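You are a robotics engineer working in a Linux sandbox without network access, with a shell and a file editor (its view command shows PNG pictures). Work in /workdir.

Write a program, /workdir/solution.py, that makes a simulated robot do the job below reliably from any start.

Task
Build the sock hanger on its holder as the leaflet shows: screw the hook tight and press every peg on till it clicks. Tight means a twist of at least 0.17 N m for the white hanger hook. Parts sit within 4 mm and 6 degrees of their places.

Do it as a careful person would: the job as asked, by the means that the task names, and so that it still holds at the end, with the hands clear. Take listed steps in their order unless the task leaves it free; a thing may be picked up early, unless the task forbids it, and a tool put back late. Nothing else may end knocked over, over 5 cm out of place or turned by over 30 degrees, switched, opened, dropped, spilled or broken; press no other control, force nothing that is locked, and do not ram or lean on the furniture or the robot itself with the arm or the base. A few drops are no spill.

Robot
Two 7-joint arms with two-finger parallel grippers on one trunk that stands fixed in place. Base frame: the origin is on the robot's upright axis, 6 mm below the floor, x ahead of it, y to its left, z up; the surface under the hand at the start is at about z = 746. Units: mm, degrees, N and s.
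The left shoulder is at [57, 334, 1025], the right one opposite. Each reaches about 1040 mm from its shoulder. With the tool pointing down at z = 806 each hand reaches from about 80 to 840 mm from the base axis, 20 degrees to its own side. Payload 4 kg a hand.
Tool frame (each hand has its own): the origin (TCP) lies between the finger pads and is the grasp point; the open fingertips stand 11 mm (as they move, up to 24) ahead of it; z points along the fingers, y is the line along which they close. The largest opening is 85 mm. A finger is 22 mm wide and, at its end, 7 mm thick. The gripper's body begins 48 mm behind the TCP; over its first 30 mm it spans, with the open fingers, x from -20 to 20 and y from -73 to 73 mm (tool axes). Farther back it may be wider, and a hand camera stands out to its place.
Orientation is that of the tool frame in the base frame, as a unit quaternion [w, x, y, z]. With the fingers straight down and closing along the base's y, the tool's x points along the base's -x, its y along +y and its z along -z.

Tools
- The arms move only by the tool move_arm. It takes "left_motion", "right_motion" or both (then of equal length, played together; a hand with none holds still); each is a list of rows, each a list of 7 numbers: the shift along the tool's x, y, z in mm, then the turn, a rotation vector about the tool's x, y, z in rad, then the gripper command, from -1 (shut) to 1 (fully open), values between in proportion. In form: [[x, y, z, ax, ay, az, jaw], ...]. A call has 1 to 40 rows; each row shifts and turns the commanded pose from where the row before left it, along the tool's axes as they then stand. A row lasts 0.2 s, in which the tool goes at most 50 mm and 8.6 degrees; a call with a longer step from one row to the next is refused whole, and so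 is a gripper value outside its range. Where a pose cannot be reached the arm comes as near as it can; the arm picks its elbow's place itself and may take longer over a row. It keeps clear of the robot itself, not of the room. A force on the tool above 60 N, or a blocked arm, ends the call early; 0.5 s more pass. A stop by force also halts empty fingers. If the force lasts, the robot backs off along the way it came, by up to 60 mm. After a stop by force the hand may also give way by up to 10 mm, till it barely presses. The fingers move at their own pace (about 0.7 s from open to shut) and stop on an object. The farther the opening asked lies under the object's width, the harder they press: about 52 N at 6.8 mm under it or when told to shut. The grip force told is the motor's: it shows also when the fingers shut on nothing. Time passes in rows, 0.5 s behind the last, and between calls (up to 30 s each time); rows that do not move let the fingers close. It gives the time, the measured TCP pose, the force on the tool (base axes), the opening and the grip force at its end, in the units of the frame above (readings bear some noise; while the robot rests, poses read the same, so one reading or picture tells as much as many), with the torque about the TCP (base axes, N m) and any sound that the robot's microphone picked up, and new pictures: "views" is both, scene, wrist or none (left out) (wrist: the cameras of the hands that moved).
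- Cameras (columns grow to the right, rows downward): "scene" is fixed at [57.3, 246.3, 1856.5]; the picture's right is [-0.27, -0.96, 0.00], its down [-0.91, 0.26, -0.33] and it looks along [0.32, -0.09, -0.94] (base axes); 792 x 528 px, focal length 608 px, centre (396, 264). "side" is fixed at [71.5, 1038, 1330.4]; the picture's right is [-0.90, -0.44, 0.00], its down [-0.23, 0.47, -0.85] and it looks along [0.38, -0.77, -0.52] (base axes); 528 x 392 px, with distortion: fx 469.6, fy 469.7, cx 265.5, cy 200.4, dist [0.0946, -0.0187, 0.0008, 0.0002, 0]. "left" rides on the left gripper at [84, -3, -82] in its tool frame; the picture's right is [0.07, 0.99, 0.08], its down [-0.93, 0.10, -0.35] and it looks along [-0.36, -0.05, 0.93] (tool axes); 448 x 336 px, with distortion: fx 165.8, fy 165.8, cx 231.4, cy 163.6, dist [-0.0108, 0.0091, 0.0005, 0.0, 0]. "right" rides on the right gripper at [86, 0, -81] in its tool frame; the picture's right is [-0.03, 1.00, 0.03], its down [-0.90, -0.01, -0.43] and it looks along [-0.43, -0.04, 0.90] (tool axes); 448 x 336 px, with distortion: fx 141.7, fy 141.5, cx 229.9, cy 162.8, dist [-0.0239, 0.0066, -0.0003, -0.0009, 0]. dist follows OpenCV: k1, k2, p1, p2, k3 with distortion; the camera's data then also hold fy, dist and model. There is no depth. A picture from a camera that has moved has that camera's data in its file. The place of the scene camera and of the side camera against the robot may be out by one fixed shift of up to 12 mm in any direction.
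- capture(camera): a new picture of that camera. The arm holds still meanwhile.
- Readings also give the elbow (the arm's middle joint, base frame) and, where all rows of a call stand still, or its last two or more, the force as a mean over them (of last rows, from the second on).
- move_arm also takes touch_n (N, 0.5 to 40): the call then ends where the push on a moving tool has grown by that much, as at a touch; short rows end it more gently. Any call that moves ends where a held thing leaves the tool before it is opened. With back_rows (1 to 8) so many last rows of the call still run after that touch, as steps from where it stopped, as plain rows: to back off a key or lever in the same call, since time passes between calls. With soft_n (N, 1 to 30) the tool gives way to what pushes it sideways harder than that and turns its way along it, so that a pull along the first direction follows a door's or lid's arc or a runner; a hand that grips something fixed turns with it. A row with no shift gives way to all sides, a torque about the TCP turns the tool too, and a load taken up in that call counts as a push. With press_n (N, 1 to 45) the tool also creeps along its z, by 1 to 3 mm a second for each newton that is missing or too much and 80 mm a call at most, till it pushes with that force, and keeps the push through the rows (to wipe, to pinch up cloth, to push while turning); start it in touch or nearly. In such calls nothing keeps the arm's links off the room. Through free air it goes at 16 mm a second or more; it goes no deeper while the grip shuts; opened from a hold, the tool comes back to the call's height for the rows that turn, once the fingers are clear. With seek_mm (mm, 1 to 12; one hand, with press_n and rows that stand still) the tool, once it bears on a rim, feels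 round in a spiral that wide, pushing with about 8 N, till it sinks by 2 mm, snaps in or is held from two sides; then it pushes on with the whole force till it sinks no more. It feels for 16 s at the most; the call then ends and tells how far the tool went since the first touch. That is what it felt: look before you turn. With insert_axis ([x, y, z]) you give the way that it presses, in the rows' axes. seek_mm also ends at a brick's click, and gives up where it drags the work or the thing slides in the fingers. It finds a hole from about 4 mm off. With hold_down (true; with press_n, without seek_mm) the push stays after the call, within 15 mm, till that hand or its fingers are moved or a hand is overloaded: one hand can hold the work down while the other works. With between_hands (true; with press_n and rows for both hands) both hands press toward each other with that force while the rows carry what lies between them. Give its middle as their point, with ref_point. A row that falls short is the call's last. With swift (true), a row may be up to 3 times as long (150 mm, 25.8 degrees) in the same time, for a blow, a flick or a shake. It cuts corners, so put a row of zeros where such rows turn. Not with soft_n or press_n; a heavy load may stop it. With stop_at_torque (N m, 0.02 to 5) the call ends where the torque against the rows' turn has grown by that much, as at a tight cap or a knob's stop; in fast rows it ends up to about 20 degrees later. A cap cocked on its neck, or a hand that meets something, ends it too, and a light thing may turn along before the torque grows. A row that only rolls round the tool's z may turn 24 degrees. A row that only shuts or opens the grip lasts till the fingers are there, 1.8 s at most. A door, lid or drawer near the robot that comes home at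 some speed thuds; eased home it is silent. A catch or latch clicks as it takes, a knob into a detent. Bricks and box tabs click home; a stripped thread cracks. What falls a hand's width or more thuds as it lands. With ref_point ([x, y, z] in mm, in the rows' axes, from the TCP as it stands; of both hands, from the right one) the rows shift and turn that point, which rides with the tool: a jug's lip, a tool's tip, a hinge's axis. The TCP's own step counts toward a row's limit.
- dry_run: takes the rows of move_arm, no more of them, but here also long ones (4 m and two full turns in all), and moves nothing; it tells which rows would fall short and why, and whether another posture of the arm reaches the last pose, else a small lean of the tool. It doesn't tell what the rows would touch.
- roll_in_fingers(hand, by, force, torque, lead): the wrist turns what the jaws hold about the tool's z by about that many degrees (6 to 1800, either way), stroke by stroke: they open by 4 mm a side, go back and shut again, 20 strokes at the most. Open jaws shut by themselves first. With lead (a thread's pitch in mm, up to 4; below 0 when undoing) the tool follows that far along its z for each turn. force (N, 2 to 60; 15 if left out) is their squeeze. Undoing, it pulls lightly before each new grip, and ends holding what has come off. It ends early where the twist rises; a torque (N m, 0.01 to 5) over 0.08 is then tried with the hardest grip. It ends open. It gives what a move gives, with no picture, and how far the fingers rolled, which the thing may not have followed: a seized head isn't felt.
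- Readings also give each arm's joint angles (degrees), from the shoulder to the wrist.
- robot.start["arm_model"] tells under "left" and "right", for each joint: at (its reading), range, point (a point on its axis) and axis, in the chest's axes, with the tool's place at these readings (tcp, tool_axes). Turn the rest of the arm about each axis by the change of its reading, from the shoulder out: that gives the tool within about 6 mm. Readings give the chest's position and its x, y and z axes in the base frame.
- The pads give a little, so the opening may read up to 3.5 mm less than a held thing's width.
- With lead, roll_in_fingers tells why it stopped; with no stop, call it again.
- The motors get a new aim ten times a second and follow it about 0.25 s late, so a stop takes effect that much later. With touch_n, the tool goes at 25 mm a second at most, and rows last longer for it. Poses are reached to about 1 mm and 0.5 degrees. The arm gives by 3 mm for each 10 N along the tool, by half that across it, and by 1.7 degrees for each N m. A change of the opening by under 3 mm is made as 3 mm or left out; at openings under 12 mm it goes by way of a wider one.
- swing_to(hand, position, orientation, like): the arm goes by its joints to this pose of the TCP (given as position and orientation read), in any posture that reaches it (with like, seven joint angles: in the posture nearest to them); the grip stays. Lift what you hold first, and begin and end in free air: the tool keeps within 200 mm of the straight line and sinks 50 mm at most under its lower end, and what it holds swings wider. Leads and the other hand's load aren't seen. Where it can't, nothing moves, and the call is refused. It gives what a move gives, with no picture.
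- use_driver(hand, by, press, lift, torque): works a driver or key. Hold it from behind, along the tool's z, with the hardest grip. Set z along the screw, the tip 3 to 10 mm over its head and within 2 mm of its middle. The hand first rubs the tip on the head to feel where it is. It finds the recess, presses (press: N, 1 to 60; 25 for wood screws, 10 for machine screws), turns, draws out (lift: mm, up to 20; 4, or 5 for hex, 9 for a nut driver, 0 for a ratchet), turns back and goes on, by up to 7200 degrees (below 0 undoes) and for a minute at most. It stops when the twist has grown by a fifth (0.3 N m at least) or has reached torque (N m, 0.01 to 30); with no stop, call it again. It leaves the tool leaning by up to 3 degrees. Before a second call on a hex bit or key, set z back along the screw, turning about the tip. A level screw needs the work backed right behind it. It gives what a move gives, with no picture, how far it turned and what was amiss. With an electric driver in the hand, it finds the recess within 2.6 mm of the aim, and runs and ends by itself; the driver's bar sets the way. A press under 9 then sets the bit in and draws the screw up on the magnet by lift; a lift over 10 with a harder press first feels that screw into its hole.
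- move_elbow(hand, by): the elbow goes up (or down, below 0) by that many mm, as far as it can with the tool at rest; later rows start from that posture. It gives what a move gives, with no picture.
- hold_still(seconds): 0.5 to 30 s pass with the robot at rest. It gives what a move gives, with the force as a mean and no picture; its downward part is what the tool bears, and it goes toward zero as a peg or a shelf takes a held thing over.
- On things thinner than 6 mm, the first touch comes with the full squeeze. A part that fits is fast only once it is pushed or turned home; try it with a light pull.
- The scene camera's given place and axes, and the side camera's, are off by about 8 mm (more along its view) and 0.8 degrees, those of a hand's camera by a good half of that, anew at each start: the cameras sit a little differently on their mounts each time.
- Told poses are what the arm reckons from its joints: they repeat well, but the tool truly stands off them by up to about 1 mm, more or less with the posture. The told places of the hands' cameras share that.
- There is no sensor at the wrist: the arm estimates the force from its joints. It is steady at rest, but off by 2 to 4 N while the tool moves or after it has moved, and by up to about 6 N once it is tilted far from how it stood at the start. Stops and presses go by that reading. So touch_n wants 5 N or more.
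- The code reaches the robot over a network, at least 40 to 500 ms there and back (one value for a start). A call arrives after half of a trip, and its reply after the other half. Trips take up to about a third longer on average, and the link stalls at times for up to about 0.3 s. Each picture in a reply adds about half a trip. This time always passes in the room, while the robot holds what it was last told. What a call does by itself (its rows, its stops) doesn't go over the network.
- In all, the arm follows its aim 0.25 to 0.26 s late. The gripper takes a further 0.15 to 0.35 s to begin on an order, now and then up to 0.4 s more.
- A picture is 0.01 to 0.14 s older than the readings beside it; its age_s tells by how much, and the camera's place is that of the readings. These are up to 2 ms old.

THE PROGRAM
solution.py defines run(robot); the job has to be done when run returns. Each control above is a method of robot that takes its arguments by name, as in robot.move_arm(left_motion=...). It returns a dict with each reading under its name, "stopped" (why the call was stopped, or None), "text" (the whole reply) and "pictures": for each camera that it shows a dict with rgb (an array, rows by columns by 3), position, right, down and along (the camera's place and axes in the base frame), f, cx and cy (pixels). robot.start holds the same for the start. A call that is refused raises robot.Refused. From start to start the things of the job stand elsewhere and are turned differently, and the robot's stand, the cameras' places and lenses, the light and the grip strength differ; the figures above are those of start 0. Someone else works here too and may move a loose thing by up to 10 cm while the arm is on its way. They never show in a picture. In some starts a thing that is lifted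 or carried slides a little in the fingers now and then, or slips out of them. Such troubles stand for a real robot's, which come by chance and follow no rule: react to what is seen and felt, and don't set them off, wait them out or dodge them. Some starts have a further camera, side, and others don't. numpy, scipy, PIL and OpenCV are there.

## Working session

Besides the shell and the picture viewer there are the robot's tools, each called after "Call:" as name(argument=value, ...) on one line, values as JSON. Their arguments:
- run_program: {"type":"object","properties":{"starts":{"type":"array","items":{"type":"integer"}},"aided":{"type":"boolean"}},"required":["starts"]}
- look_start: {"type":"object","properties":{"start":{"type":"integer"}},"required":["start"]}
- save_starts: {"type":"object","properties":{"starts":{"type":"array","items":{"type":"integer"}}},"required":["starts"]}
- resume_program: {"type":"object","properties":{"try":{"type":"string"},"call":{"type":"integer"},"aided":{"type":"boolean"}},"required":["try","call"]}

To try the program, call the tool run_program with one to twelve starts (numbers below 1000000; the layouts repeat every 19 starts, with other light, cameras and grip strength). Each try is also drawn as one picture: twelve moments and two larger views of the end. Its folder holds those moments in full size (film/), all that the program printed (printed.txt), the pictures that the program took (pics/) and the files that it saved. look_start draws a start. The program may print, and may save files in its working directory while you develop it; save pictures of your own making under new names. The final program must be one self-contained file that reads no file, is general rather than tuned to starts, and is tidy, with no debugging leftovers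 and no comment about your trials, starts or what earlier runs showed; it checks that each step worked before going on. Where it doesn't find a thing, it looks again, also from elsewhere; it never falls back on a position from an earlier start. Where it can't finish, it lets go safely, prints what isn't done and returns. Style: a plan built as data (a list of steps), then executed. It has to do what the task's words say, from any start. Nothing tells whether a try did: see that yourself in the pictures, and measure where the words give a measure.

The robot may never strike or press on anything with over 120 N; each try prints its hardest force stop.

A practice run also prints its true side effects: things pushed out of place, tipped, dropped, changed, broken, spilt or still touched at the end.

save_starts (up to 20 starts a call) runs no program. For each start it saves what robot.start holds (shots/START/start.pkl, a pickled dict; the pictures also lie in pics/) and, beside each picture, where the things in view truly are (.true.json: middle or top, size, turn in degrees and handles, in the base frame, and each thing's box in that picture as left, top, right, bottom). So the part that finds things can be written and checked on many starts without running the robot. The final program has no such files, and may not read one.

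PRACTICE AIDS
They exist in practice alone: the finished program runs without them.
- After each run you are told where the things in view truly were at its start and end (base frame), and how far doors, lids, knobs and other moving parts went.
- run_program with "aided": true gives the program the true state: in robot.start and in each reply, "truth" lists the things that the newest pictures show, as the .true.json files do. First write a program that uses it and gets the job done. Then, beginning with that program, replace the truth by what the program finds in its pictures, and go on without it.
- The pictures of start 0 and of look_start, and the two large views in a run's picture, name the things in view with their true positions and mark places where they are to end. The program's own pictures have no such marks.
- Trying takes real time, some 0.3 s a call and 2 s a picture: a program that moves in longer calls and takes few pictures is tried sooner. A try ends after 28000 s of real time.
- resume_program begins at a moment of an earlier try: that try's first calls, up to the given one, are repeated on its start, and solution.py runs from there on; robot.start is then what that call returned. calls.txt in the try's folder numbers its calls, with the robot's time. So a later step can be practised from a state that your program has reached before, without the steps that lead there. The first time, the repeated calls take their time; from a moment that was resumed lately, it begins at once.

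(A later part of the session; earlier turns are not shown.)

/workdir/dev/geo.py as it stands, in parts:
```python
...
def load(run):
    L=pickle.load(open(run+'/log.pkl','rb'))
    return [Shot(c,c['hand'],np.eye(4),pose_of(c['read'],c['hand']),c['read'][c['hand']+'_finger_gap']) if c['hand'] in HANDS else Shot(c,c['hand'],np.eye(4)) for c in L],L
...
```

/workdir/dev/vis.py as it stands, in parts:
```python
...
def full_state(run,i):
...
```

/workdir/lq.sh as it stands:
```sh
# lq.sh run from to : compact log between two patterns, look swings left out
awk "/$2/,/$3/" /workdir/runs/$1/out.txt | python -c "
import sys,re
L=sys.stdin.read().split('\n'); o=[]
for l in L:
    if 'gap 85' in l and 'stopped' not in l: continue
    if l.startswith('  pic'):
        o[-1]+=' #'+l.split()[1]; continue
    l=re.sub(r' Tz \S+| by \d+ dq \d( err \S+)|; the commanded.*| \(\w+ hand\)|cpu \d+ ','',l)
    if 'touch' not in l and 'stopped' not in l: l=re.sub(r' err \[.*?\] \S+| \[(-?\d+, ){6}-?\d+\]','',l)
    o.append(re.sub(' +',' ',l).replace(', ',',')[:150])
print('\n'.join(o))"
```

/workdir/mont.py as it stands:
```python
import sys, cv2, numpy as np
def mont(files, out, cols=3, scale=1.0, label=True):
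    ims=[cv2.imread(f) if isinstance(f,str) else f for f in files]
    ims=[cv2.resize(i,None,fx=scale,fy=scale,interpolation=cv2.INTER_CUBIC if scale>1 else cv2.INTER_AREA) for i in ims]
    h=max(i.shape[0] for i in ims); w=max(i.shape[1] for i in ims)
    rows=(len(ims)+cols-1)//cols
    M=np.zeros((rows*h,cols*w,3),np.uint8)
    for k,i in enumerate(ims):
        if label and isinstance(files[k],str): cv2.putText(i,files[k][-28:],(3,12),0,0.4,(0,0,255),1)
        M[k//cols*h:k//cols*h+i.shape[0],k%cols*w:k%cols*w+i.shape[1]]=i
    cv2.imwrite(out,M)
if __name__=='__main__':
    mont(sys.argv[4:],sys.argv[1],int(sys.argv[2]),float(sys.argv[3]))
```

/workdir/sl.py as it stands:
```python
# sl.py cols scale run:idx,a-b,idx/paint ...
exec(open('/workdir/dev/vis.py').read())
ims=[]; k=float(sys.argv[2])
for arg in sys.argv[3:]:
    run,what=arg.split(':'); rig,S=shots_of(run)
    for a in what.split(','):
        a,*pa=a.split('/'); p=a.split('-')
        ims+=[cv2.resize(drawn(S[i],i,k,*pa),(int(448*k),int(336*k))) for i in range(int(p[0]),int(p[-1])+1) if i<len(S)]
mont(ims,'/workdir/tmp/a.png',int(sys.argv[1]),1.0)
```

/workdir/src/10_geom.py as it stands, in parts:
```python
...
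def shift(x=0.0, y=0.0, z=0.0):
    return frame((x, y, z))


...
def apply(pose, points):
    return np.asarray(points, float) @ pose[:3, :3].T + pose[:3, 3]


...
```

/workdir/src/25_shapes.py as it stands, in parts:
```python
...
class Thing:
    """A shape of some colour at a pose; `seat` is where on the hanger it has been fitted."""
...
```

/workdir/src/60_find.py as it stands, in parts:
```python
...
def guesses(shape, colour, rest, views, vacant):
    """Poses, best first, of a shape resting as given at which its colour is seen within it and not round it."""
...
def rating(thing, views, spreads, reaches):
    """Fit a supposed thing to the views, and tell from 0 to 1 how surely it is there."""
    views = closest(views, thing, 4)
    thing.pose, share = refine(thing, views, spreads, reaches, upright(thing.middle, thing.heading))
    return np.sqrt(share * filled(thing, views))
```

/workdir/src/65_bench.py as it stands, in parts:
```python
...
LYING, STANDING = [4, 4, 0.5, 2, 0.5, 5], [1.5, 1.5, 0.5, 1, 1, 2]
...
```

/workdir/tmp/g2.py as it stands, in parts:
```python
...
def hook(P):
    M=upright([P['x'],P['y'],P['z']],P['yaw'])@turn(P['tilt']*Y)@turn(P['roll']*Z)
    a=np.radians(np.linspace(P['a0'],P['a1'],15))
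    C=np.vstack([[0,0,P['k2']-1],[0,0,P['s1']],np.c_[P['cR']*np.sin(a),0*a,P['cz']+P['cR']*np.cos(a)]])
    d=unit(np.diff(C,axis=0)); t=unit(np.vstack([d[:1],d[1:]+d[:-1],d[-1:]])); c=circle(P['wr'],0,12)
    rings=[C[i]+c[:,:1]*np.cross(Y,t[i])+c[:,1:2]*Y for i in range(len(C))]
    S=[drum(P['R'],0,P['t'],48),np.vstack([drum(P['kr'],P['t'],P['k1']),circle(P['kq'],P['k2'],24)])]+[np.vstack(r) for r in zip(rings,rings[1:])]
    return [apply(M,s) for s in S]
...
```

```bash
cd /workdir; cat src/60_find.py; cat dev/vis.py; python sl.py 4 0.8 033_start66:73-84
```

```text
# ---------------------------------------------------------------- finding and measuring things

def strength_at(colour, points, views):
    """The colour's mean strength at each point over the views that show it."""
    strength, count = np.sum([seen(shot, colour, points, screen) for shot, screen in views], 0)
    return (strength + 0.2) / (count + 0.5)


def seeds_of(colour, level, cell, views, vacant):
    """Vacant places on a level at which the views agree on the colour."""
    seeds = []
    for shot, screen in views:
        rows, columns = np.nonzero((shot.paint(colour) > 0.5) & (screen < level))
        spots = shot.on_level(np.c_[columns, rows], level)
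        seeds.append(spots[np.linalg.norm(spots - shot.pose[:3, 3], axis=1) < 4 * shot.focal[0]])
    seeds = vacant(thinned(np.vstack(seeds), cell))
    return seeds[strength_at(colour, seeds, views) > 0.45] if len(seeds) else seeds


def guesses(shape, colour, rest, views, vacant):
    """Poses, best first, of a shape resting as given at which its colour is seen within it and not round it."""
    core, skin = apply(rest, shape.core), apply(rest, shape.skin)
    halo = (skin[:, None] + circle(7, 0, 8)).reshape(-1, 3)
    halo = scattered(halo[cKDTree(skin[:, :2]).query(halo[:, :2])[0] > 6], len(core))
    seeds = seeds_of(colour, core[0, 2], np.clip(-0.6 * shape.distance(shape.core[:1])[0], 2.5, 5), views, vacant)
    turns = spin(Z, np.arange(0, 360, 4))
    seed, way = (index.ravel() for index in np.indices((len(seeds), len(turns))))
    faults = np.zeros(len(seed))
    for number, (inner, outer) in enumerate(zip(core[1:] - core[0], halo - core[0])):
        if not len(seed):
            return
        within, beside = (strength_at(colour, seeds[seed] + (turns @ offset)[way], views) for offset in (inner, outer))
        faults += 1 - within + 0.7 * beside
        keep = np.argsort(faults)[:min((faults < 1.4 + 0.72 * number).sum(), 100000 // (number + 1))]
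        seed, way, faults = seed[keep], way[keep], faults[keep]
    middles = seeds[seed] + (turns @ (apply(rest, shape.middle) - core[0]))[way]
    while len(seed):
        yield frame(seeds[seed[0]], turns[way[0]]) @ shift(*-core[0]) @ rest
        keep = (np.linalg.norm(middles - middles[0], axis=1) > 0.4 * shape.radius) | (np.abs(wrap(4 * (way - way[0]))) > 40)
        seed, way, middles = seed[keep], way[keep], middles[keep]


def blobs(colour, levels, cell, views, vacant):
    """Clouds of places at which two or more views agree on the colour, the largest first."""
    points = np.vstack([seeds_of(colour, level, cell, views, vacant) for level in levels])
    if len(points):
        strength, count = np.sum([seen(shot, colour, points, screen) for shot, screen in views], 0)
        points = points[strength > 0.45 + 0.55 * count]
    if len(points):
        tree = cKDTree(points)
        labels = connected_components(tree.sparse_distance_matrix(tree, 3 * cell, output_type="coo_matrix"))[1]
        yield from (points[labels == label] for label, size in Counter(labels).most_common() if size > 4)


def poses_along(shape, cloud):
    """Poses of a long shape that lies along a cloud of points, either way round and on any side."""
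    if cloud is None:
        return []
    own, found = (frame(points.mean(0), axes * np.linalg.det(axes)) for points in (shape.bulk, cloud)
                  for axes in [np.linalg.eigh(np.cov(points.T))[1]])
    return [found @ turn(roll * Z) @ turn(flip * X) @ inverse(own) for flip in (0, 180) for roll in range(0, 360, 45)]


def closest(views, thing, count):
    """The views that show most of a thing."""
    def worth(view):
        shot, screen = view
        sharpness = shot.focal[0] / np.linalg.norm(shot.local(thing.middle))
        return seen(shot, thing.colour, apply(thing.pose, thing.shape.core), screen)[1].mean() ** 2 * sharpness

    return [view for view in sorted(views, key=worth, reverse=True)[:count] if worth(view) > 0.01]


def refine(thing, views, spreads, reaches, pivot=None):
    """A thing's pose fitted to the views, turning about the pivot's axes, and the share of its outline that fits."""
    if not views:
        return thing.pose, 0.0
    pivot = shift(*thing.middle) if pivot is None else pivot

    def place(values):
        return pivot @ nudge(values) @ inverse(pivot) @ thing.pose

    values, share = adjust(lambda shot, pose: [(*outline(shot, placed(pose, thing.shape.solids)), thing.colour)],
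                           place, spreads, views, reaches)
    return place(values), share


def filled(thing, views):
    """The share of a thing's visible bulk that shows its colour."""
    bulk = thing.shape.bulk
    return share_of(thing.colour, apply(thing.pose, bulk[::len(bulk) // 400 | 1]), views) if views else 0.0


def rating(thing, views, spreads, reaches):
    """Fit a supposed thing to the views, and tell from 0 to 1 how surely it is there."""
    views = closest(views, thing, 4)
    thing.pose, share = refine(thing, views, spreads, reaches, upright(thing.middle, thing.heading))
    return np.sqrt(share * filled(thing, views))
import sys,pickle,glob,time,json
sys.path[:0]=['/workdir','/workdir/dev']
from mont import mont
for _f in sorted(glob.glob('/workdir/src/*.py')): exec(compile(open(_f).read(),_f,'exec'))
np.set_printoptions(suppress=True,precision=2,linewidth=170)
def pose_of(r,h):
    q=r[h+'_orientation']; return frame(r[h+'_position'],Rotation.from_quat([*q[1:],q[0]]).as_matrix())
def overlay(shot,uvs,size=560,box=None,pad=12):
    allp=np.vstack([u for u in uvs if len(u)]) if box is None else np.array(box,float)
    allp=np.clip(allp,0,shot.size-1)
    lo=allp.min(0)-pad; hi=allp.max(0)+pad; w=(hi-lo).max(); lo=(lo+hi)/2-w/2; s=size/w
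    M=np.array([[s,0,-lo[0]*s],[0,s,-lo[1]*s]])
    m=cv2.warpAffine(np.clip(shot.rgb,0,255).astype(np.uint8)[...,::-1],M,(size,size),flags=cv2.INTER_CUBIC)
    for uv,col in zip(uvs,[(0,0,255),(255,0,0),(0,255,0),(255,0,255)]*9):
        for u in uv: cv2.circle(m,tuple(int(x) for x in np.round((u-lo)*s*4)),4,col,-1,cv2.LINE_AA,2)
    return m
def show(ims,cols=3): mont(ims,'/workdir/tmp/a.png',cols,1.0)
class _R: pass
def records(run):
    f=open((glob.glob(f'/workdir/runs/{run}/log.pks')+glob.glob(f'/workdir/runs/{run}*/log.pks'))[0],'rb'); L=[]
    while True:
        try: L.append(pickle.load(f))
        except EOFError: return L
def shots_of(run,usefix=True):
    L=records(run); r=_R(); r.start=L[0]['read']; rig=Rig(r); S=[]
    for c in L:
        rig.now=c['read']
        if usefix: rig.fix[c['hand']]=c['fix']
        s=rig.shot(c['hand'],c); s.tag=c['tag']; s.rec=c; S.append(s)
    return rig,S
def pic(s,i=''):
    m=np.clip(s.rgb,0,255).astype(np.uint8)[...,::-1].copy(); cv2.putText(m,f'{i} {s.tag}',(3,12),0,0.45,(0,0,255),1); return m
def calibrated(run):
    rig,S=shots_of(run); cal=pickle.load(open(f'/workdir/runs/{run}/cal.pkl','rb'))
    for s in S:
        if s.name in cal: s.pose=s.told@cal[s.name][2]
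    return rig,S,cal['left'][0],(cal['left'][1]+cal['right'][1])/2
def tri(obs):
    A=np.zeros((3,3)); b=np.zeros(3)
    for s,uv in obs:
        d=s.rays(np.array(uv,float)); M=np.eye(3)-np.outer(d,d); A+=M; b+=M@s.pose[:3,3]
    return np.linalg.solve(A,b)
RUNS=[r.split('/')[-2] for r in sorted(glob.glob('/workdir/runs/*/cal.pkl'))]
def best_shots(S,p,n):
    ok=[s for s in S if s.name in HANDS and s.shows(s.project(p),15) and lookup(heights(s,s.robot),s.project(p))==0]
    return sorted(ok,key=lambda s:np.linalg.norm(s.local(p)))[:n]
def around(s,p,r,size,uvs=()):
    u=s.project(p); w=r*s.focal[0]/s.local(p)[2]; return overlay(s,list(uvs),size=size,box=[u-w,u+w],pad=0)
def sub(f,a,b,n=1):
    s=open(f).read(); assert a in s,(f,a); open(f,'w').write(s.replace(a,b) if n==0 else s.replace(a,b,n))
def bench_at(s):
    c=s.rec; b=Bench.__new__(Bench); b.kit=Kit(c['scale']); b.things=[]
    for n,col,p,seat in c['things']:
        sh={'holder':b.kit.stand,'leaflet':Shape([box(0,1,0,1,0,1)])}.get(n) or getattr(b.kit,n); t=Thing(n,sh,col,p); t.seat=seat or None; b.things.append(t)
    b.stand,b.hub,b.leaflet=b.things[:3]; b.table=b.stand.pose[2,3]+c['scale']*Kit.TABLE; b.load=None; b.leads=[]; b.used=[t.middle for t in b.things[3:]]; b.seats={}
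    for h,(i,held) in c['loads'].items():
        b.load=b.things[i]; b.load.pose=(s.tool if h==s.name else pose_of(c['read'],h))@held
    return b
def drawn(s,i='',k=1.0,paint=None):
    m=np.clip(s.rgb,0,255).astype(np.uint8)[...,::-1].copy()
    b=bench_at(s) if 'things' in s.rec else None
    if paint:
        if b: b.views([s])
        m=(np.dstack([s.paint(paint)]*3)*255).astype(np.uint8)
    k*=448/m.shape[1]; m=cv2.resize(m,None,fx=k,fy=k,interpolation=cv2.INTER_CUBIC)
    for t in (b.things[3:] if b else []):
        try: P,N=in_sight(s,*outline(s,t.solids),b.views([s],t)[0][1])
        except Exception: continue
        for u in s.project(P)[::3]: cv2.circle(m,tuple(int(x) for x in (u+.5)*k),0 if k<1.3 else 1,(0,0,255),-1)
    cv2.putText(m,f'{i} {s.tag}',(3,12),0,0.45,(0,0,255),1); return m
def state(run,i=-1):
    rig,S=shots_of(run); s=S[i]; b=bench_at(s); rig.now=s.rec['read']; rig.aim={h:rig.pose(h) for h in HANDS}
    H=[x for x in S if x.tag=='look' and 'things' not in x.rec]
    for x in H: x.pose=x.told@rig.fix[x.name]
    b.leaflet,b.face=find_leaflet(H,b.stand.pose[:3,3],b.table); b.things[2]=b.leaflet
    return rig,S,b,Mover(rig,b)
def full_state(run,i):
    rig,S,b,m=state(run,i); b.used=[t.middle for t in bench_at([s for s in S if 'things' in s.rec][0]).things[3:]]
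    b.seats={"teal":[Seat(b.hub,b.kit.arm_seat(k)) for k in range(6)],"plastic":[Seat(b.hub,upright(8.5*b.kit.scale*Z,y)) for y in range(0,360,20)]}
    cols=peg_colours([s for s in S if s.tag=='look' and 'things' not in s.rec],b.face)
    for kind in('arm','hook','peg'):
        if kind=='peg' and all(a.seat for a in b.named('arm')):
            for pin,c in enumerate(cols): b.seats[c]=[Seat(a,b.kit.peg_seat(pin)) for a in b.named('arm')]
        for t in b.named(kind):
            if t.seat: t.seat=min(b.free_seats(t.colour),key=lambda s:sum(apart(s.pose,t.pose))); t.seat.clicked=kind=='peg'
    return rig,S,b,m
```

View /workdir/tmp/a.png

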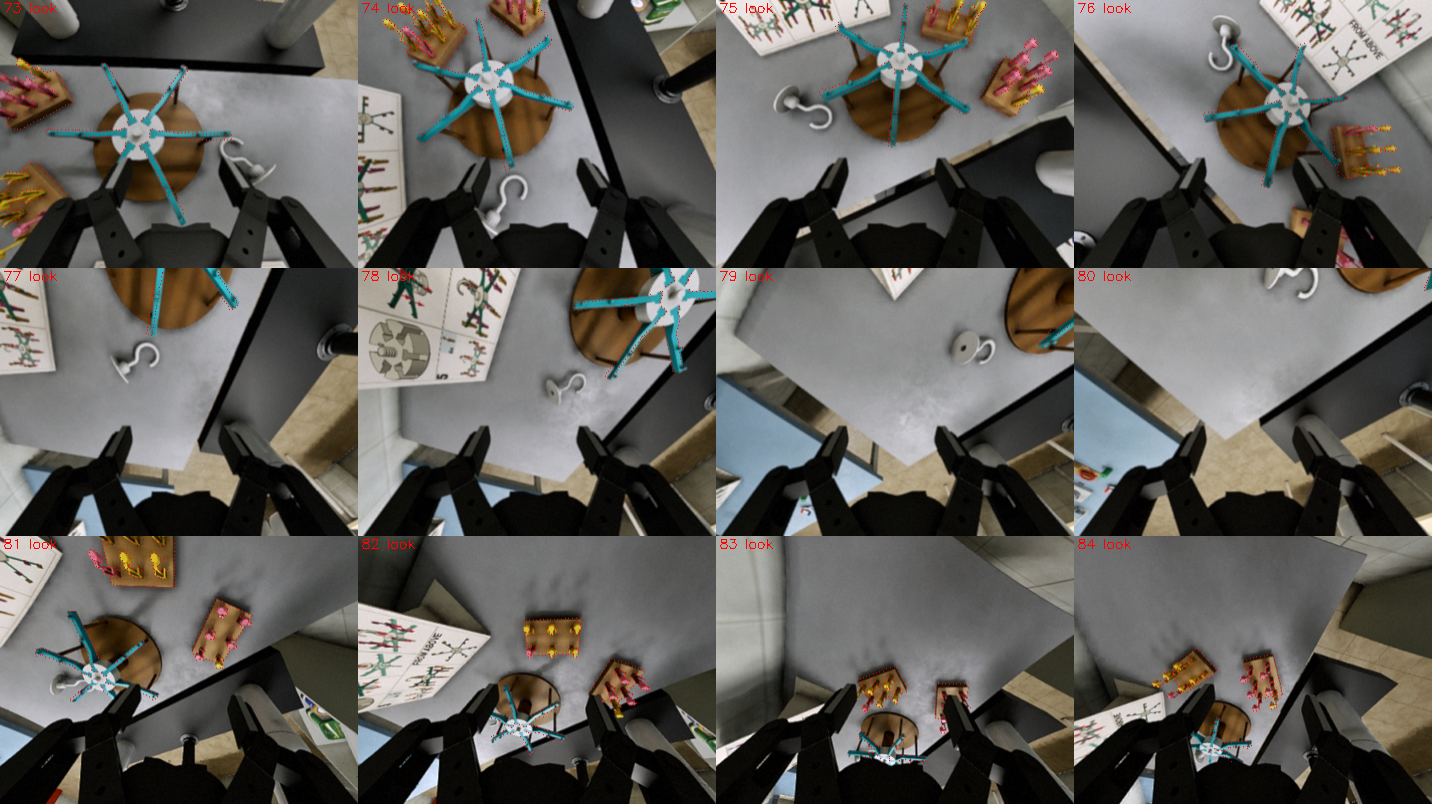

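```bash
cd /workdir; sed -n 1,140p src/25_shapes.py; cat > tmp/m1.py <<'E'
exec(open('/workdir/dev/vis.py').read())
rig,S,b,m=full_state('033_start66',76)
print(b.table,[ (np.round(r[2,:3],2), round(apply(r,b.kit.hook.middle)[2],1)) for r in b.kit.hook.rests])
for t in S[77].rec['read'].get('truth',[]):
    if 'hook' in str(t): print(t)
views=b.views(S[77:81])
for k,rest in enumerate(b.kit.hook.rests):
    t0=time.time()
    for pose in itertools.islice(guesses(b.kit.hook,'plastic',shift(z=b.table)@rest,views,b.vacant),3):
        t=Thing('hook',b.kit.hook,'plastic',pose); r=rating(t,views,LYING,[5,3,2,1.5]); print(k,t.middle,round(t.heading),round(r,2),round(time.time()-t0,1))
E
OMP_NUM_THREADS=1 python tmp/m1.py
```

```text
# ---------------------------------------------------------------- shapes, as unions of convex solids

def box(x0, x1, y0, y1, z0, z1):
    return np.array(list(itertools.product((x0, x1), (y0, y1), (z0, z1))), float)


def circle(radius, z, count=16, x=0.0):
    angles = np.arange(count) * 2 * np.pi / count
    return np.c_[x + radius * np.cos(angles), radius * np.sin(angles), np.full(count, z)]


def drum(radius, z0, z1, count=16, x=0.0):
    return np.vstack([circle(radius, z0, count, x), circle(radius, z1, count, x)])


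def placed(pose, solids):
    return [apply(pose, solid) for solid in solids]


def thinned(points, cell):
    return points[np.unique(np.round(points / cell).astype(int), axis=0, return_index=True)[1]]


def scattered(points, count):
    """Some of the points that lie far apart, beginning with the first."""
    chosen = [points[0]]
    while len(chosen) < count:
        chosen.append(points[cKDTree(chosen).query(points)[0].argmax()])
    return np.array(chosen)


class Shape:
    def __init__(self, solids, scale=1.0, grain=3.0):
        self.solids, self.grain = [scale * solid for solid in solids], grain
        self.corners = np.vstack(self.solids)
        self.middle = (self.corners.min(0) + self.corners.max(0)) / 2
        self.radius = np.linalg.norm(self.corners - self.middle, axis=1).max()

    @cached_property
    def planes(self):
        return [np.unique(ConvexHull(solid).equations.round(5), axis=0) for solid in self.solids]

    def distance(self, points):
        """About how far each point lies outside the shape."""
        return np.min([(points @ planes[:, :3].T + planes[:, 3]).max(1) for planes in self.planes], 0)

    @cached_property
    def skin(self):
        points = [self.corners]
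        for solid in self.solids:
            for a, b, c in solid[ConvexHull(solid).simplices]:
                u, v = np.meshgrid(*(np.linspace(0, 1, int(np.linalg.norm(end - a) / self.grain) + 2) for end in (b, c)))
                points.append((a + u[..., None] * (b - a) + v[..., None] * (c - a))[u + v <= 1])
        return thinned(np.vstack(points), self.grain)

    @cached_property
    def bulk(self):
        ranges = (np.arange(low + 0.5, high, self.grain / 2) for low, high in zip(self.corners.min(0), self.corners.max(0)))
        layers = (layer.reshape(-1, 3) for layer in np.stack(np.meshgrid(*ranges), -1))
        return np.vstack([layer[self.distance(layer) < 0] for layer in layers])

    @cached_property
    def core(self):
        """Points well inside and far apart, the first in the thickest place."""
        depth = -self.distance(self.bulk)
        return scattered(np.vstack([self.bulk[depth.argmax()], self.bulk[depth > min(0.2 * depth.max(), 2.5) + 0.1]]), 20)

    @cached_property
    def rests(self):
        """Poses in which the shape may lie on the plane z = 0."""
        faces, centre = ConvexHull(self.corners).equations, self.bulk.mean(0)
        around = np.vstack([circle(1, 0, 4), -Z, circle(1, 0, 12)])
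        depths, downs = -(faces[:, :3] @ centre + faces[:, 3]), []
        for way in np.roll(around, np.ptp(self.corners, axis=0).argmax() + 1, axis=1):
            face = faces[(faces[:, :3] @ way / depths).argmax(), :3]
            if all(angle_between(face, down) > 20 for down in downs):
                downs.append(face)
        poses = [turn(unit(np.cross(down + 1e-4 * Y, -Z)) * angle_between(down, -Z)) for down in downs]
        return [shift(z=-apply(pose, self.corners)[:, 2].min()) @ pose for pose in poses]


def finger_tip(gap):
    """How far the fingertips stand ahead of the TCP."""
    return np.sqrt(57.5 ** 2 - (gap / 2 - 5.7) ** 2) - 33


@lru_cache(maxsize=None)
def gripper(gap):
    tip, pad = finger_tip(gap), gap / 2
    knuckle = box(-14, 14, pad, pad + 32, tip - 56, tip - 47)
    finger = [box(-11, 11, pad, pad + 10, tip - 38, tip),
              np.vstack([box(-11, 11, pad, pad + 14, tip - 38, tip - 20), knuckle]),
              np.vstack([knuckle, box(-20, 20, pad, pad + 14, tip - 50, tip - 39), box(-20, 20, 6, 64 + gap / 9, -92, -60)])]
    return Shape(finger + [solid * [1, -1, 1] for solid in finger]
                 + [drum(41, -150, -63, 12), box(62, 106, -24, 24, -122, -72), drum(47, -330, -150, 12),
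                    box(0, 82, -47, 47, -205, -145), box(-55, 0, -20, 20, -135, -84)], grain=10)


class Kit:
    """The hanger's parts and its holder at the size seen. The holder's origin is the middle of the hub's top."""

    HUB_RADIUS, POST_RADIUS, BASE_RADIUS, BASE_TOP, TABLE = 41.0, 120.3, 133.0, -106.8, -117.2
    PINS, RING_HEIGHT, RING_RADIUS, WIRE = (78.3, 124.8), 79.8, 26.5, 4.3

    def __init__(self, scale):
        self.scale = scale
        self.stand = Shape([drum(self.BASE_RADIUS, self.TABLE, self.BASE_TOP, 72), drum(22, self.BASE_TOP, -25)]
                           + [apply(turn(60 * k * Z), drum(5.1, self.BASE_TOP, -23.3, x=self.POST_RADIUS)) for k in range(6)], scale, 4)
        self.hub = Shape([drum(self.HUB_RADIUS, -25, 0, 48), drum(7.3, 0, 16)], scale)
        self.arm = Shape([box(0, 7.9, -7.2, 7.2, 0, 22), box(7.9, 134.8, -4, 4, 0, 12.5),
                          np.vstack([box(7.9, 24, -4, 4, 0, 22), box(48, 49, -4, 4, 0, 12.5)])]
                         + [drum(2.6, 12.5, 21.1, 12, x) for x in self.PINS], scale)
        wings = [np.vstack([box(7.5, 10.5, -17.8, -6.8, -35, -34.7), box(0, 5.6, -17.8, -6.8, -62.1, -62)]) * [side, 1, 1]
                 for side in (1, -1)]
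        self.peg = Shape([np.vstack([drum(6.5, -15.3, -1.3, 20), circle(5.2, 0, 20)]), box(-2.6, 2.6, -13.7, 0, -8, -2.9),
                          box(-1.8, 1.8, -13.7, -10.9, -62, -8),
                          np.vstack([box(-5.6, 5.6, -17.8, -6.8, -62.1, -62), box(-3, 3, -17.8, -6.8, -89, -88)])]
                         + wings, scale)
        self.hook = Shape([drum(37, 0, 3.1, 36), np.vstack([drum(14.3, 3.1, 19, 20), circle(5.8, 25, 20)])]
                          + self._wire(), scale)
        self.rack = Shape([box(-73.3, 73.3, -47, 47, 0, 23)], scale, 5)
        self.hub_face = scale * self._hub_face()

    def _wire(self):
        angles = np.radians(np.linspace(-119, 101, 12))
        ring = self.RING_RADIUS * np.c_[np.sin(angles), 0 * angles, np.cos(angles)] + self.RING_HEIGHT * Z
        line = np.vstack([24 * Z, 45.7 * Z, ring])
        section = circle(self.WIRE, 0, 10)
        loops = [point + section[:, :1] * np.cross(Y, way) + section[:, 1:2] * Y
                 for point, way in zip(line, unit(np.gradient(line, axis=0)))]
        return [np.vstack(pair) for pair in zip(loops, loops[1:])]

    def _hub_face(self):
        mouth = np.arcsin(4.7 / self.HUB_RADIUS)
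        rim = np.linspace(mouth, np.pi / 3 - mouth, 9)
        slot = [(27, -4.7, 0), (27, -7.8, 0), (18, -7.8, 0), (18, 7.8, 0), (27, 7.8, 0), (27, 4.7, 0)]
        sixth = np.vstack([slot, self.HUB_RADIUS * np.c_[np.cos(rim), np.sin(rim), 0 * rim]])
        return np.vstack([apply(turn(60 * k * Z), sixth) for k in range(6)])

    def arm_seat(self, slot):
735.4374014642251 [(array([-0.99, -0.09, -0.08]), np.float64(32.6)), (array([ 0.05, -0.95, -0.3 ]), np.float64(19.6)), (array([ 0.99, -0.09, -0.08]), np.float64(32.6)), (array([ 0.05,  0.95, -0.3 ]), np.float64(19.6)), (array([0., 0., 1.]), np.float64(55.4)), (array([-0.81, -0.57, -0.14]), np.float64(29.5)), (array([-0.33, -0.91, -0.27]), np.float64(21.8)), (array([ 0.41, -0.88, -0.25]), np.float64(23.0)), (array([ 0.81, -0.57, -0.14]), np.float64(29.5)), (array([ 0.81,  0.57, -0.14]), np.float64(29.5)), (array([ 0.41,  0.88, -0.25]), np.float64(23.0)), (array([-0.33,  0.91, -0.27]), np.float64(21.8)), (array([-0.81,  0.57, -0.14]), np.float64(29.5))]
{'name': 'white hanger hook', 'centre': [435.0, 168.0, 754.0], 'size': [74.0, 74.0, 112.0], 'yaw': -51.0, 'tilt': 108, 'foot_top_z': [702.0, 806.0]}
0 [451.47 178.59 768.09] -108 0.34 0.6
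0 [441.92 178.94 768.04] -169 0.4 0.7
0 [831.94 603.54 768.08] -3 0.32 0.8
1 [435.02 168.49 755.55] -141 0.92 0.5
1 [465.99 177.59 755.02] -90 0.29 0.6
1 [842.14 628.61 755.12] 53 0.33 0.7
2 [447.49 174.   767.89] -114 0.45 0.5
2 [441.   174.63 767.98] -165 0.41 0.6
2 [773.84 597.51 768.04] 168 0.4 0.7
3 [435.14 168.53 755.44] -141 0.82 0.5
3 [462.49 179.05 755.1 ] -88 0.28 0.6
3 [843.73 634.16 755.07] 60 0.35 0.6
4 [465.18 195.3  790.85] 82 0.39 0.5
4 [477.01 198.42 790.84] 89 0.41 0.5
4 [483.61 198.39 790.8 ] 89 0.42 0.6
5 [440.22 174.37 764.86] -163 0.45 0.5
5 [792.25 586.53 764.86] -178 0.44 0.6
5 [448.17 174.05 764.97] -115 0.36 0.7
6 [435.1  168.24 757.14] -141 0.78 0.5
6 [859.79 630.69 757.34] 48 0.29 0.6
6 [452.2  190.75 757.26] 177 0.3 0.6
7 [435.13 167.75 758.36] -140 0.76 0.5
7 [848.36 637.45 758.47] 66 0.38 0.6
7 [799.97 609.78 758.38] 154 0.37 0.6
8 [436.83 165.02 764.93] -137 0.55 0.5
8 [314.12 582.13 764.9 ] 5 0.46 0.6
8 [797.17 603.29 764.9 ] 152 0.33 0.6
9 [453.49 175.55 764.91] -102 0.37 0.5
9 [791.4  583.28 764.85] 176 0.44 0.5
9 [766.85 582.53 764.93] 174 0.44 0.6
10 [435.43 168.26 758.16] -141 0.63 0.5
10 [458.25 170.48 758.45] -88 0.31 0.6
10 [851.48 637.45 758.49] 77 0.35 0.6
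11 [435.44 167.9  757.17] -140 0.74 0.5
11 [464.57 177.33 757.23] -86 0.3 0.6
11 [801.75 606.48 757.32] 159 0.34 0.6
12 [447.52 168.47 764.86] -130 0.47 0.5
12 [306.49 582.14 764.93] 5 0.42 0.6
12 [792.78 603.03 764.96] 161 0.35 0.6
```

```bash
cd /workdir; python sm.py '03*' 'set the hook|set hook' | cut -c1-130 | grep -v 'not found' | paste -sd' ' | sed 's/== /\n/g; s/set hook on hub//g' | cut -c1-250; python - <<'E'
import json,glob
for s in range(19):
    for f in glob.glob(f'/workdir/shots/{s}/**/*scene*.true.json',recursive=True):
        d=json.load(open(f)); d=d if isinstance(d,list) else d.get('things',d)
        print(s,[t.get('tilt') for t in d if 'hook' in t['name']],end='; ')
E
```

```text
030_start50 
031_start46  0 15s l72w8 !! the hook or a thing near it is not where it was seen  1 167s L L L L l86w17SPOT L L L r0w8 T-1.3 
031_start53 
032_start20  0 40s r36w8 T2.7 
032_start38  0 54s l48w9 L L T0.2 
032_start39  0 29s r36w8 T1.9 
032_start40  0 60s l72w8 L L T-0.1 
032_start49  0 23s l0w9 T0.3 
032_start53  0 41s r36w9 T2.6 
032_start54  0 36s r36w9 T3.5 
032_start56  0 60s r72w8 L L T1.1 
032_start60  0 53s l72w8 L L T0.8 
032_start61 
032_start63  0 35s l84w8 T1.7 
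032_start64  0 40s l84w8 T0.3 
033_start58  0 28s r36w8 T1.8 
033_start61  0 51s l72w9 L L T1.0 
033_start66  0 32s l48w9 !! FORCED  1 173s L L L L l108w19SPOT L L L r0w9 !! the hook holds fast 
033_start67  0 18s l48w8 !! FORCED  1 156s L L L L l71w17SPOT L L L r0w8 T1.3 
033_start68  0 21s l0w9 !! FORCED  1 112s L L L L l101w17SPOT L !! the right hand was stopped: stopped (right hand): the arm w F1.8[1.5 3.8 1.8 0.1 -  2 144s L L L L l106w17SPOT L L L r0w9 !! the hook holds fast 
033_start69  0 39s r36w8 T1.8 
033_start70  0 27s r48w8 !! FORCED  1 169s L L L L r87w17SPOT L L L l24w8 T0.0 
033_start71  0 30s r36w9 !! FORCED  1 97s L L L L r12w9 L L T0.9 
033_start74  0 28s l84w9 !! FORCED  1 186s L L L L r64w17SPOT L L L l0w9 T0.3 
033_start75  0 58s r72w8 L L T1.7
0 [94]; 1 [94]; 2 [94]; 3 [94]; 4 [94]; 5 [94]; 6 [94]; 7 [94]; 8 [94]; 9 [94]; 10 [94]; 11 [0]; 12 [94]; 13 [94]; 14 [94]; 15 [94]; 16 [94]; 17 [94]; 18 [94]; 
```

```bash
cd /workdir; python sm.py '033_start71' 'peg' | cut -c1-200; python sm.py '033_start61' 'peg' | cut -c1-200;  python sm.py '033_start68' 'hook' | cut -c1-200 | head -4
```

```text
== 033_start71
square hanger for inne 2s | -1.2 -1.3 -1.5 -1.4 -1.1 -1.3
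inner 1 0 33s r12w13 -1.6 T1.1 snap[-2 -2 7] 0.3
inner 2 0 34s r12w13 -1.6 snap@touch T0.6 -1.9
inner 3 0 26s r12w13 !! FORCED
inner 3 1 151s L L L L r82w17SPOT L L L l0w21 -1.5 snap@touch T0.1 -1.4
inner 4 0 34s l12w21 -1.7 T0.6 snap[0 -1 10] 1.1
inner 5 0 44s l0w21 -1.1 T0.5 snap[-1 0 7] -0.3
inner 6 0 38s r0w21 -1.3 snap@touch T-0.3 -1.2
square hanger for oute 11s | -1.1 -1.2 -1.5 -0.4 1.5 0.5
outer 1 0 34s r0w21 -1.6 T0.8 snap[-2 1 6] -0.4
outer 2 0 31s r0w21 -1.0 T1.0 snap[-2 -1 8] -0.9
outer 3 0 83s l24w21 L L -0.1 T-0.3 snap[0 0 13] -0.2
outer 4 0 72s l24w21 L L 0.7 T-0.3 snap[0 0 8] -0.2
outer 5 0 37s l0w21 -0.5 T0.7 snap[-2 0 8] -0.7
outer 6 0 25s l0w21 !! FORCED
outer 6 1 44s L L L L !! no hand can get at the loose peg
outer 6 2 47s L L L L !! no hand can get at the loose peg
outer 6 3 50s L L L L !! no hand can get at the loose peg
outer 6 4 47s L L L L !! no hand can get at the loose peg
outer 6 5 47s L L L L !! no hand can get at the loose peg
outer 6 6 51s L L L L !! no hand can get at the loose peg
outer 6 7 46s L L L L !! no hand can get at the loose peg
== 033_start61
square hanger for inne 49s | -2.6 -2.4 -2.2 -2.4 -2.4 -2.3 HOLD l24 |GRIP -2.5 | 0.1 -0.1 0.1 -0.4 -0.2 -0.0
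inner 1 0 35s l0w20 -0.1 T0.7 snap[1 0 6] -0.4
inner 2 0 32s l12w20 !! FORCED
inner 2 1 211s L L L L r114w17SPOT L L L l0w20 -0.1 T1.4[1.6 -0.7 1.4 -0.0 0.0 0.4] snap[-1 0 6] -0.4
inner 3 0 38s l0w20 0.1 snap@touch T-0.4 -0.2
inner 4 0 58s r0w20 -0.0 T0.6 snap[-2 -2 9] -0.1
inner 5 0 41s r0w20 -0.3 snap@touch T-0.1 0.1
inner 6 0 28s r0w20 -0.3 snap@touch T-0.7 0.1
square hanger for oute 12s | 0.1 0.1 -0.3 -0.4 0.1 -0.4
outer 1 0 35s r0w20 !! FORCED
outer 1 1 83s L L L L HOLD r0 0.4 snap@touch
outer 2 0 35s r0w20 !! FORCED
outer 2 1 186s L L L L l20w17SPOT T-0.2[-2.9 0.4 -0.2 -0.1 -0.1 -0.2] L L L L l48w20 -0.4 snap@touch T1.5 -0.7
outer 3 0 50s l0w20 -0.2 snap@touch T-0.3 -0.4
outer 4 0 42s l0w20 -0.4 T0.8 snap[0 -2 8] -0.4
outer 5 0 44s r12w20 -0.0 T0.8 snap[-1 -1 5] 0.0
outer 6 0 30s r0w20 0.1 snap@touch T-0.4 -0.2
== 033_start68
set hook on hub 0 21s l0w9 !! FORCED
set hook on hub 1 112s L L L L l101w17SPOT L !! the right hand was stopped: stopped (right hand): the arm w F1.8[1.5 3.8 1.8 0.1 -0.1 -0.1]
set hook on hub 2 144s L L L L l106w17SPOT L L L r0w9 !! the hook holds fast
```

```bash
cd /workdir; sh lq.sh 033_start71 'inner peg 1' 'inner peg 3' | cut -c1-200 | head -70; python sm.py '0[23]*' 'inner|outer' | grep -E 'w1[23] |==' | cut -c1-150 | grep -B1 w1
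```

```text
STEP press on inner peg 1 0 call 393
 > choose right at [748.8,-389.1,797.9] to [711.9,-58.0,874.2] arm tilt 12 w 13
 1048 move r [ 604 -14 1056] F[0.1,-1.9,-0.5] gap 23.9 
 1048-1052 swing r [ 749 -389 902] gap 23.9  #78
 > confirm true[-0.3,1.4,0.1] 1 t0 [0.9,-0.0,0.0,0.1,0.0,-1.0] q0.95
 1055 move r [ 749 -390 857] err [0.6,-0.4,-0.4] 0.2 F[0.0,-0.6,2.9] gap 23.9 touch_n=9 
 1056 move r [ 749 -391 856] F[0.4,-1.0,3.6] gap 13.1 
 1061 move r [ 749 -390 957] err [0.2,-0.1,1.4] 0.5 F[-0.7,-1.4,0.5] gap 13.1 touch_n=10 
 1061-1065 swing r [710 -63 988] gap 13.1  #79
 > sight_load true[0.4,0.3,0.4] 1 t0 [0.3,0.1,0.0,-0.0,0.2,-0.0] q0.84
 1067 move r [708 -67 912] F[-1.4,-0.9,1.6] gap 13.1 
 1069 move r [710 -63 902] F[-1.2,-2.2,-0.1] gap 13.1  #80
 > sight_load true[0.9,0.4,0.6] 1 t1 [0.2,0.0,0.0,-0.0,-0.3,0.0] q0.86
 > sight skew -1.6 true[1.0,0.6,-0.0] -0 t0 [-0.6,-0.4,0.0] q0.98
 1072 move r [710 -64 883] err [0.5,0.0,6.0] 0.3 F[-1.6,-1.6,1.9] gap 13.1 touch_n=6 stopped in row 11: the force on
 > lower True [0.5,0.3,1.1,0.3,-0.1,0.0]
 1073 move r [712 -61 889] err [-0.4,-0.1,0.2] 0.1 F[-1.4,-1.8,0.5] gap 13.1 touch_n=10 
 1074 move r [711 -61 887] F[-1.5,-2.0,2.8] gap 13.1 
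 1075 move r [711 -61 887] F[-1.1,-1.1,4.6] gap 13.1 
 1076 move r [712 -61 887] F[-1.8,-2.1,6.7] gap 13.1 
 1077 move r [711 -61 887] F[-1.7,-1.6,6.7] gap 13.1 heard: snap
 > press 48.0 True [1.4,0.2,6.6]
 1078 move r [713 -61 894] F[-2.2,-1.8,1.8] gap 13.1 
 1079 move r [712 -61 888] F[-2.3,-1.1,0.2] gap 23.6 
 1081 move r [712 -61 933] F[-1.0,-1.0,-0.8] gap 23.6  #81
 > sight skew 0.3 true[1.2,-0.1,-0.0] -0 t0 [-0.8,-0.4,0.8] q0.97
 > check true[0.9,0.5,0.4] -0 t0 [-0.8,-0.4,0.8] q0.97
STEP press on inner peg 2 0 call 414
 > choose right at [768.2,-282.7,798.0] to [540.8,-73.6,874.2] arm tilt 12 w 13
 1084 move r [712 -61 933] F[-1.0,-0.9,-0.9] gap 23.6 
 1084-1089 swing r [ 768 -283 902] gap 23.6  #82
 > confirm true[-0.2,1.1,0.0] 1 t0 [-0.8,-0.0,0.0,-0.4,0.0,-1.8] q0.93
 1092 move r [ 769 -283 857] err [0.1,0.8,-0.0] 0.3 F[-0.6,-1.6,0.7] gap 23.6 touch_n=9 
 1093 move r [ 769 -282 857] F[0.1,-1.2,0.6] gap 13.1 
 1098 move r [ 769 -283 957] err [0.5,-0.0,0.2] 0.5 F[-1.1,-0.9,-0.4] gap 13.1 touch_n=10 
 1099 move r [ 769 -283 992] F[-0.3,0.5,0.7] gap 13.1 
 1099-1104 swing r [538 -69 988] gap 12.8  #83
 > sight_load true[-0.2,1.0,0.2] 12 t0 [0.2,1.1,-0.0,-0.0,1.0,-0.1] q0.78
 1106 move r [536 -64 912] F[-0.7,-0.5,1.4] gap 12.8 
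 1108 move r [539 -68 902] F[-0.3,-0.6,0.3] gap 12.8  #84
 > sight_load true[-0.6,1.1,0.7] 12 t1 [-0.1,-0.0,-0.0,0.0,-0.2,-0.0] q0.80
 > sight skew -1.6 true[-0.7,0.9,-0.0] 0 t0 [0.6,1.3,0.5] q0.98
 1110 move r [539 -68 883] err [-0.1,-0.4,12.7] 0.3 F[-0.1,-0.3,1.4] gap 12.8 touch_n=6 stopped in row 6: the force on 
 1111 move r [539 -68 900] F[-0.7,-0.6,-0.4] gap 12.8 
 1114 move r [538 -69 883] err [-0.0,0.6,5.6] 0.4 F[-1.1,-1.6,0.0] gap 12.8 touch_n=6 stopped in row 11: the force on heard: snap
 > lower True [1.4,-0.4,0.6,0.2,0.1,-0.3]
 1115 move r [538 -68 888] F[-0.7,-1.0,0.8] gap 23.6 
 1118 move r [537 -68 933] F[-0.8,-0.8,-0.8] gap 23.6  #85
 > sight skew -1.9 true[-0.5,0.9,-0.0] -0 t0 [-0.1,1.5,0.4] q1.00
 > check true[0.6,1.6,0.4] 12 t0 [-0.1,1.5,0.4] q1.00
STEP press on inner peg 3 0 call 432
Traceback (most recent call last):
  File "/workdir/sm.py", line 5, in <module>
    print('==',d.split('/')[-1]); t=open(d+'/out.txt').read()
                                    ~~~~^^^^^^^^^^^^^^
FileNotFoundError: [Errno 2] No such file or directory: '/workdir/runs/020_start28/out.txt'
```

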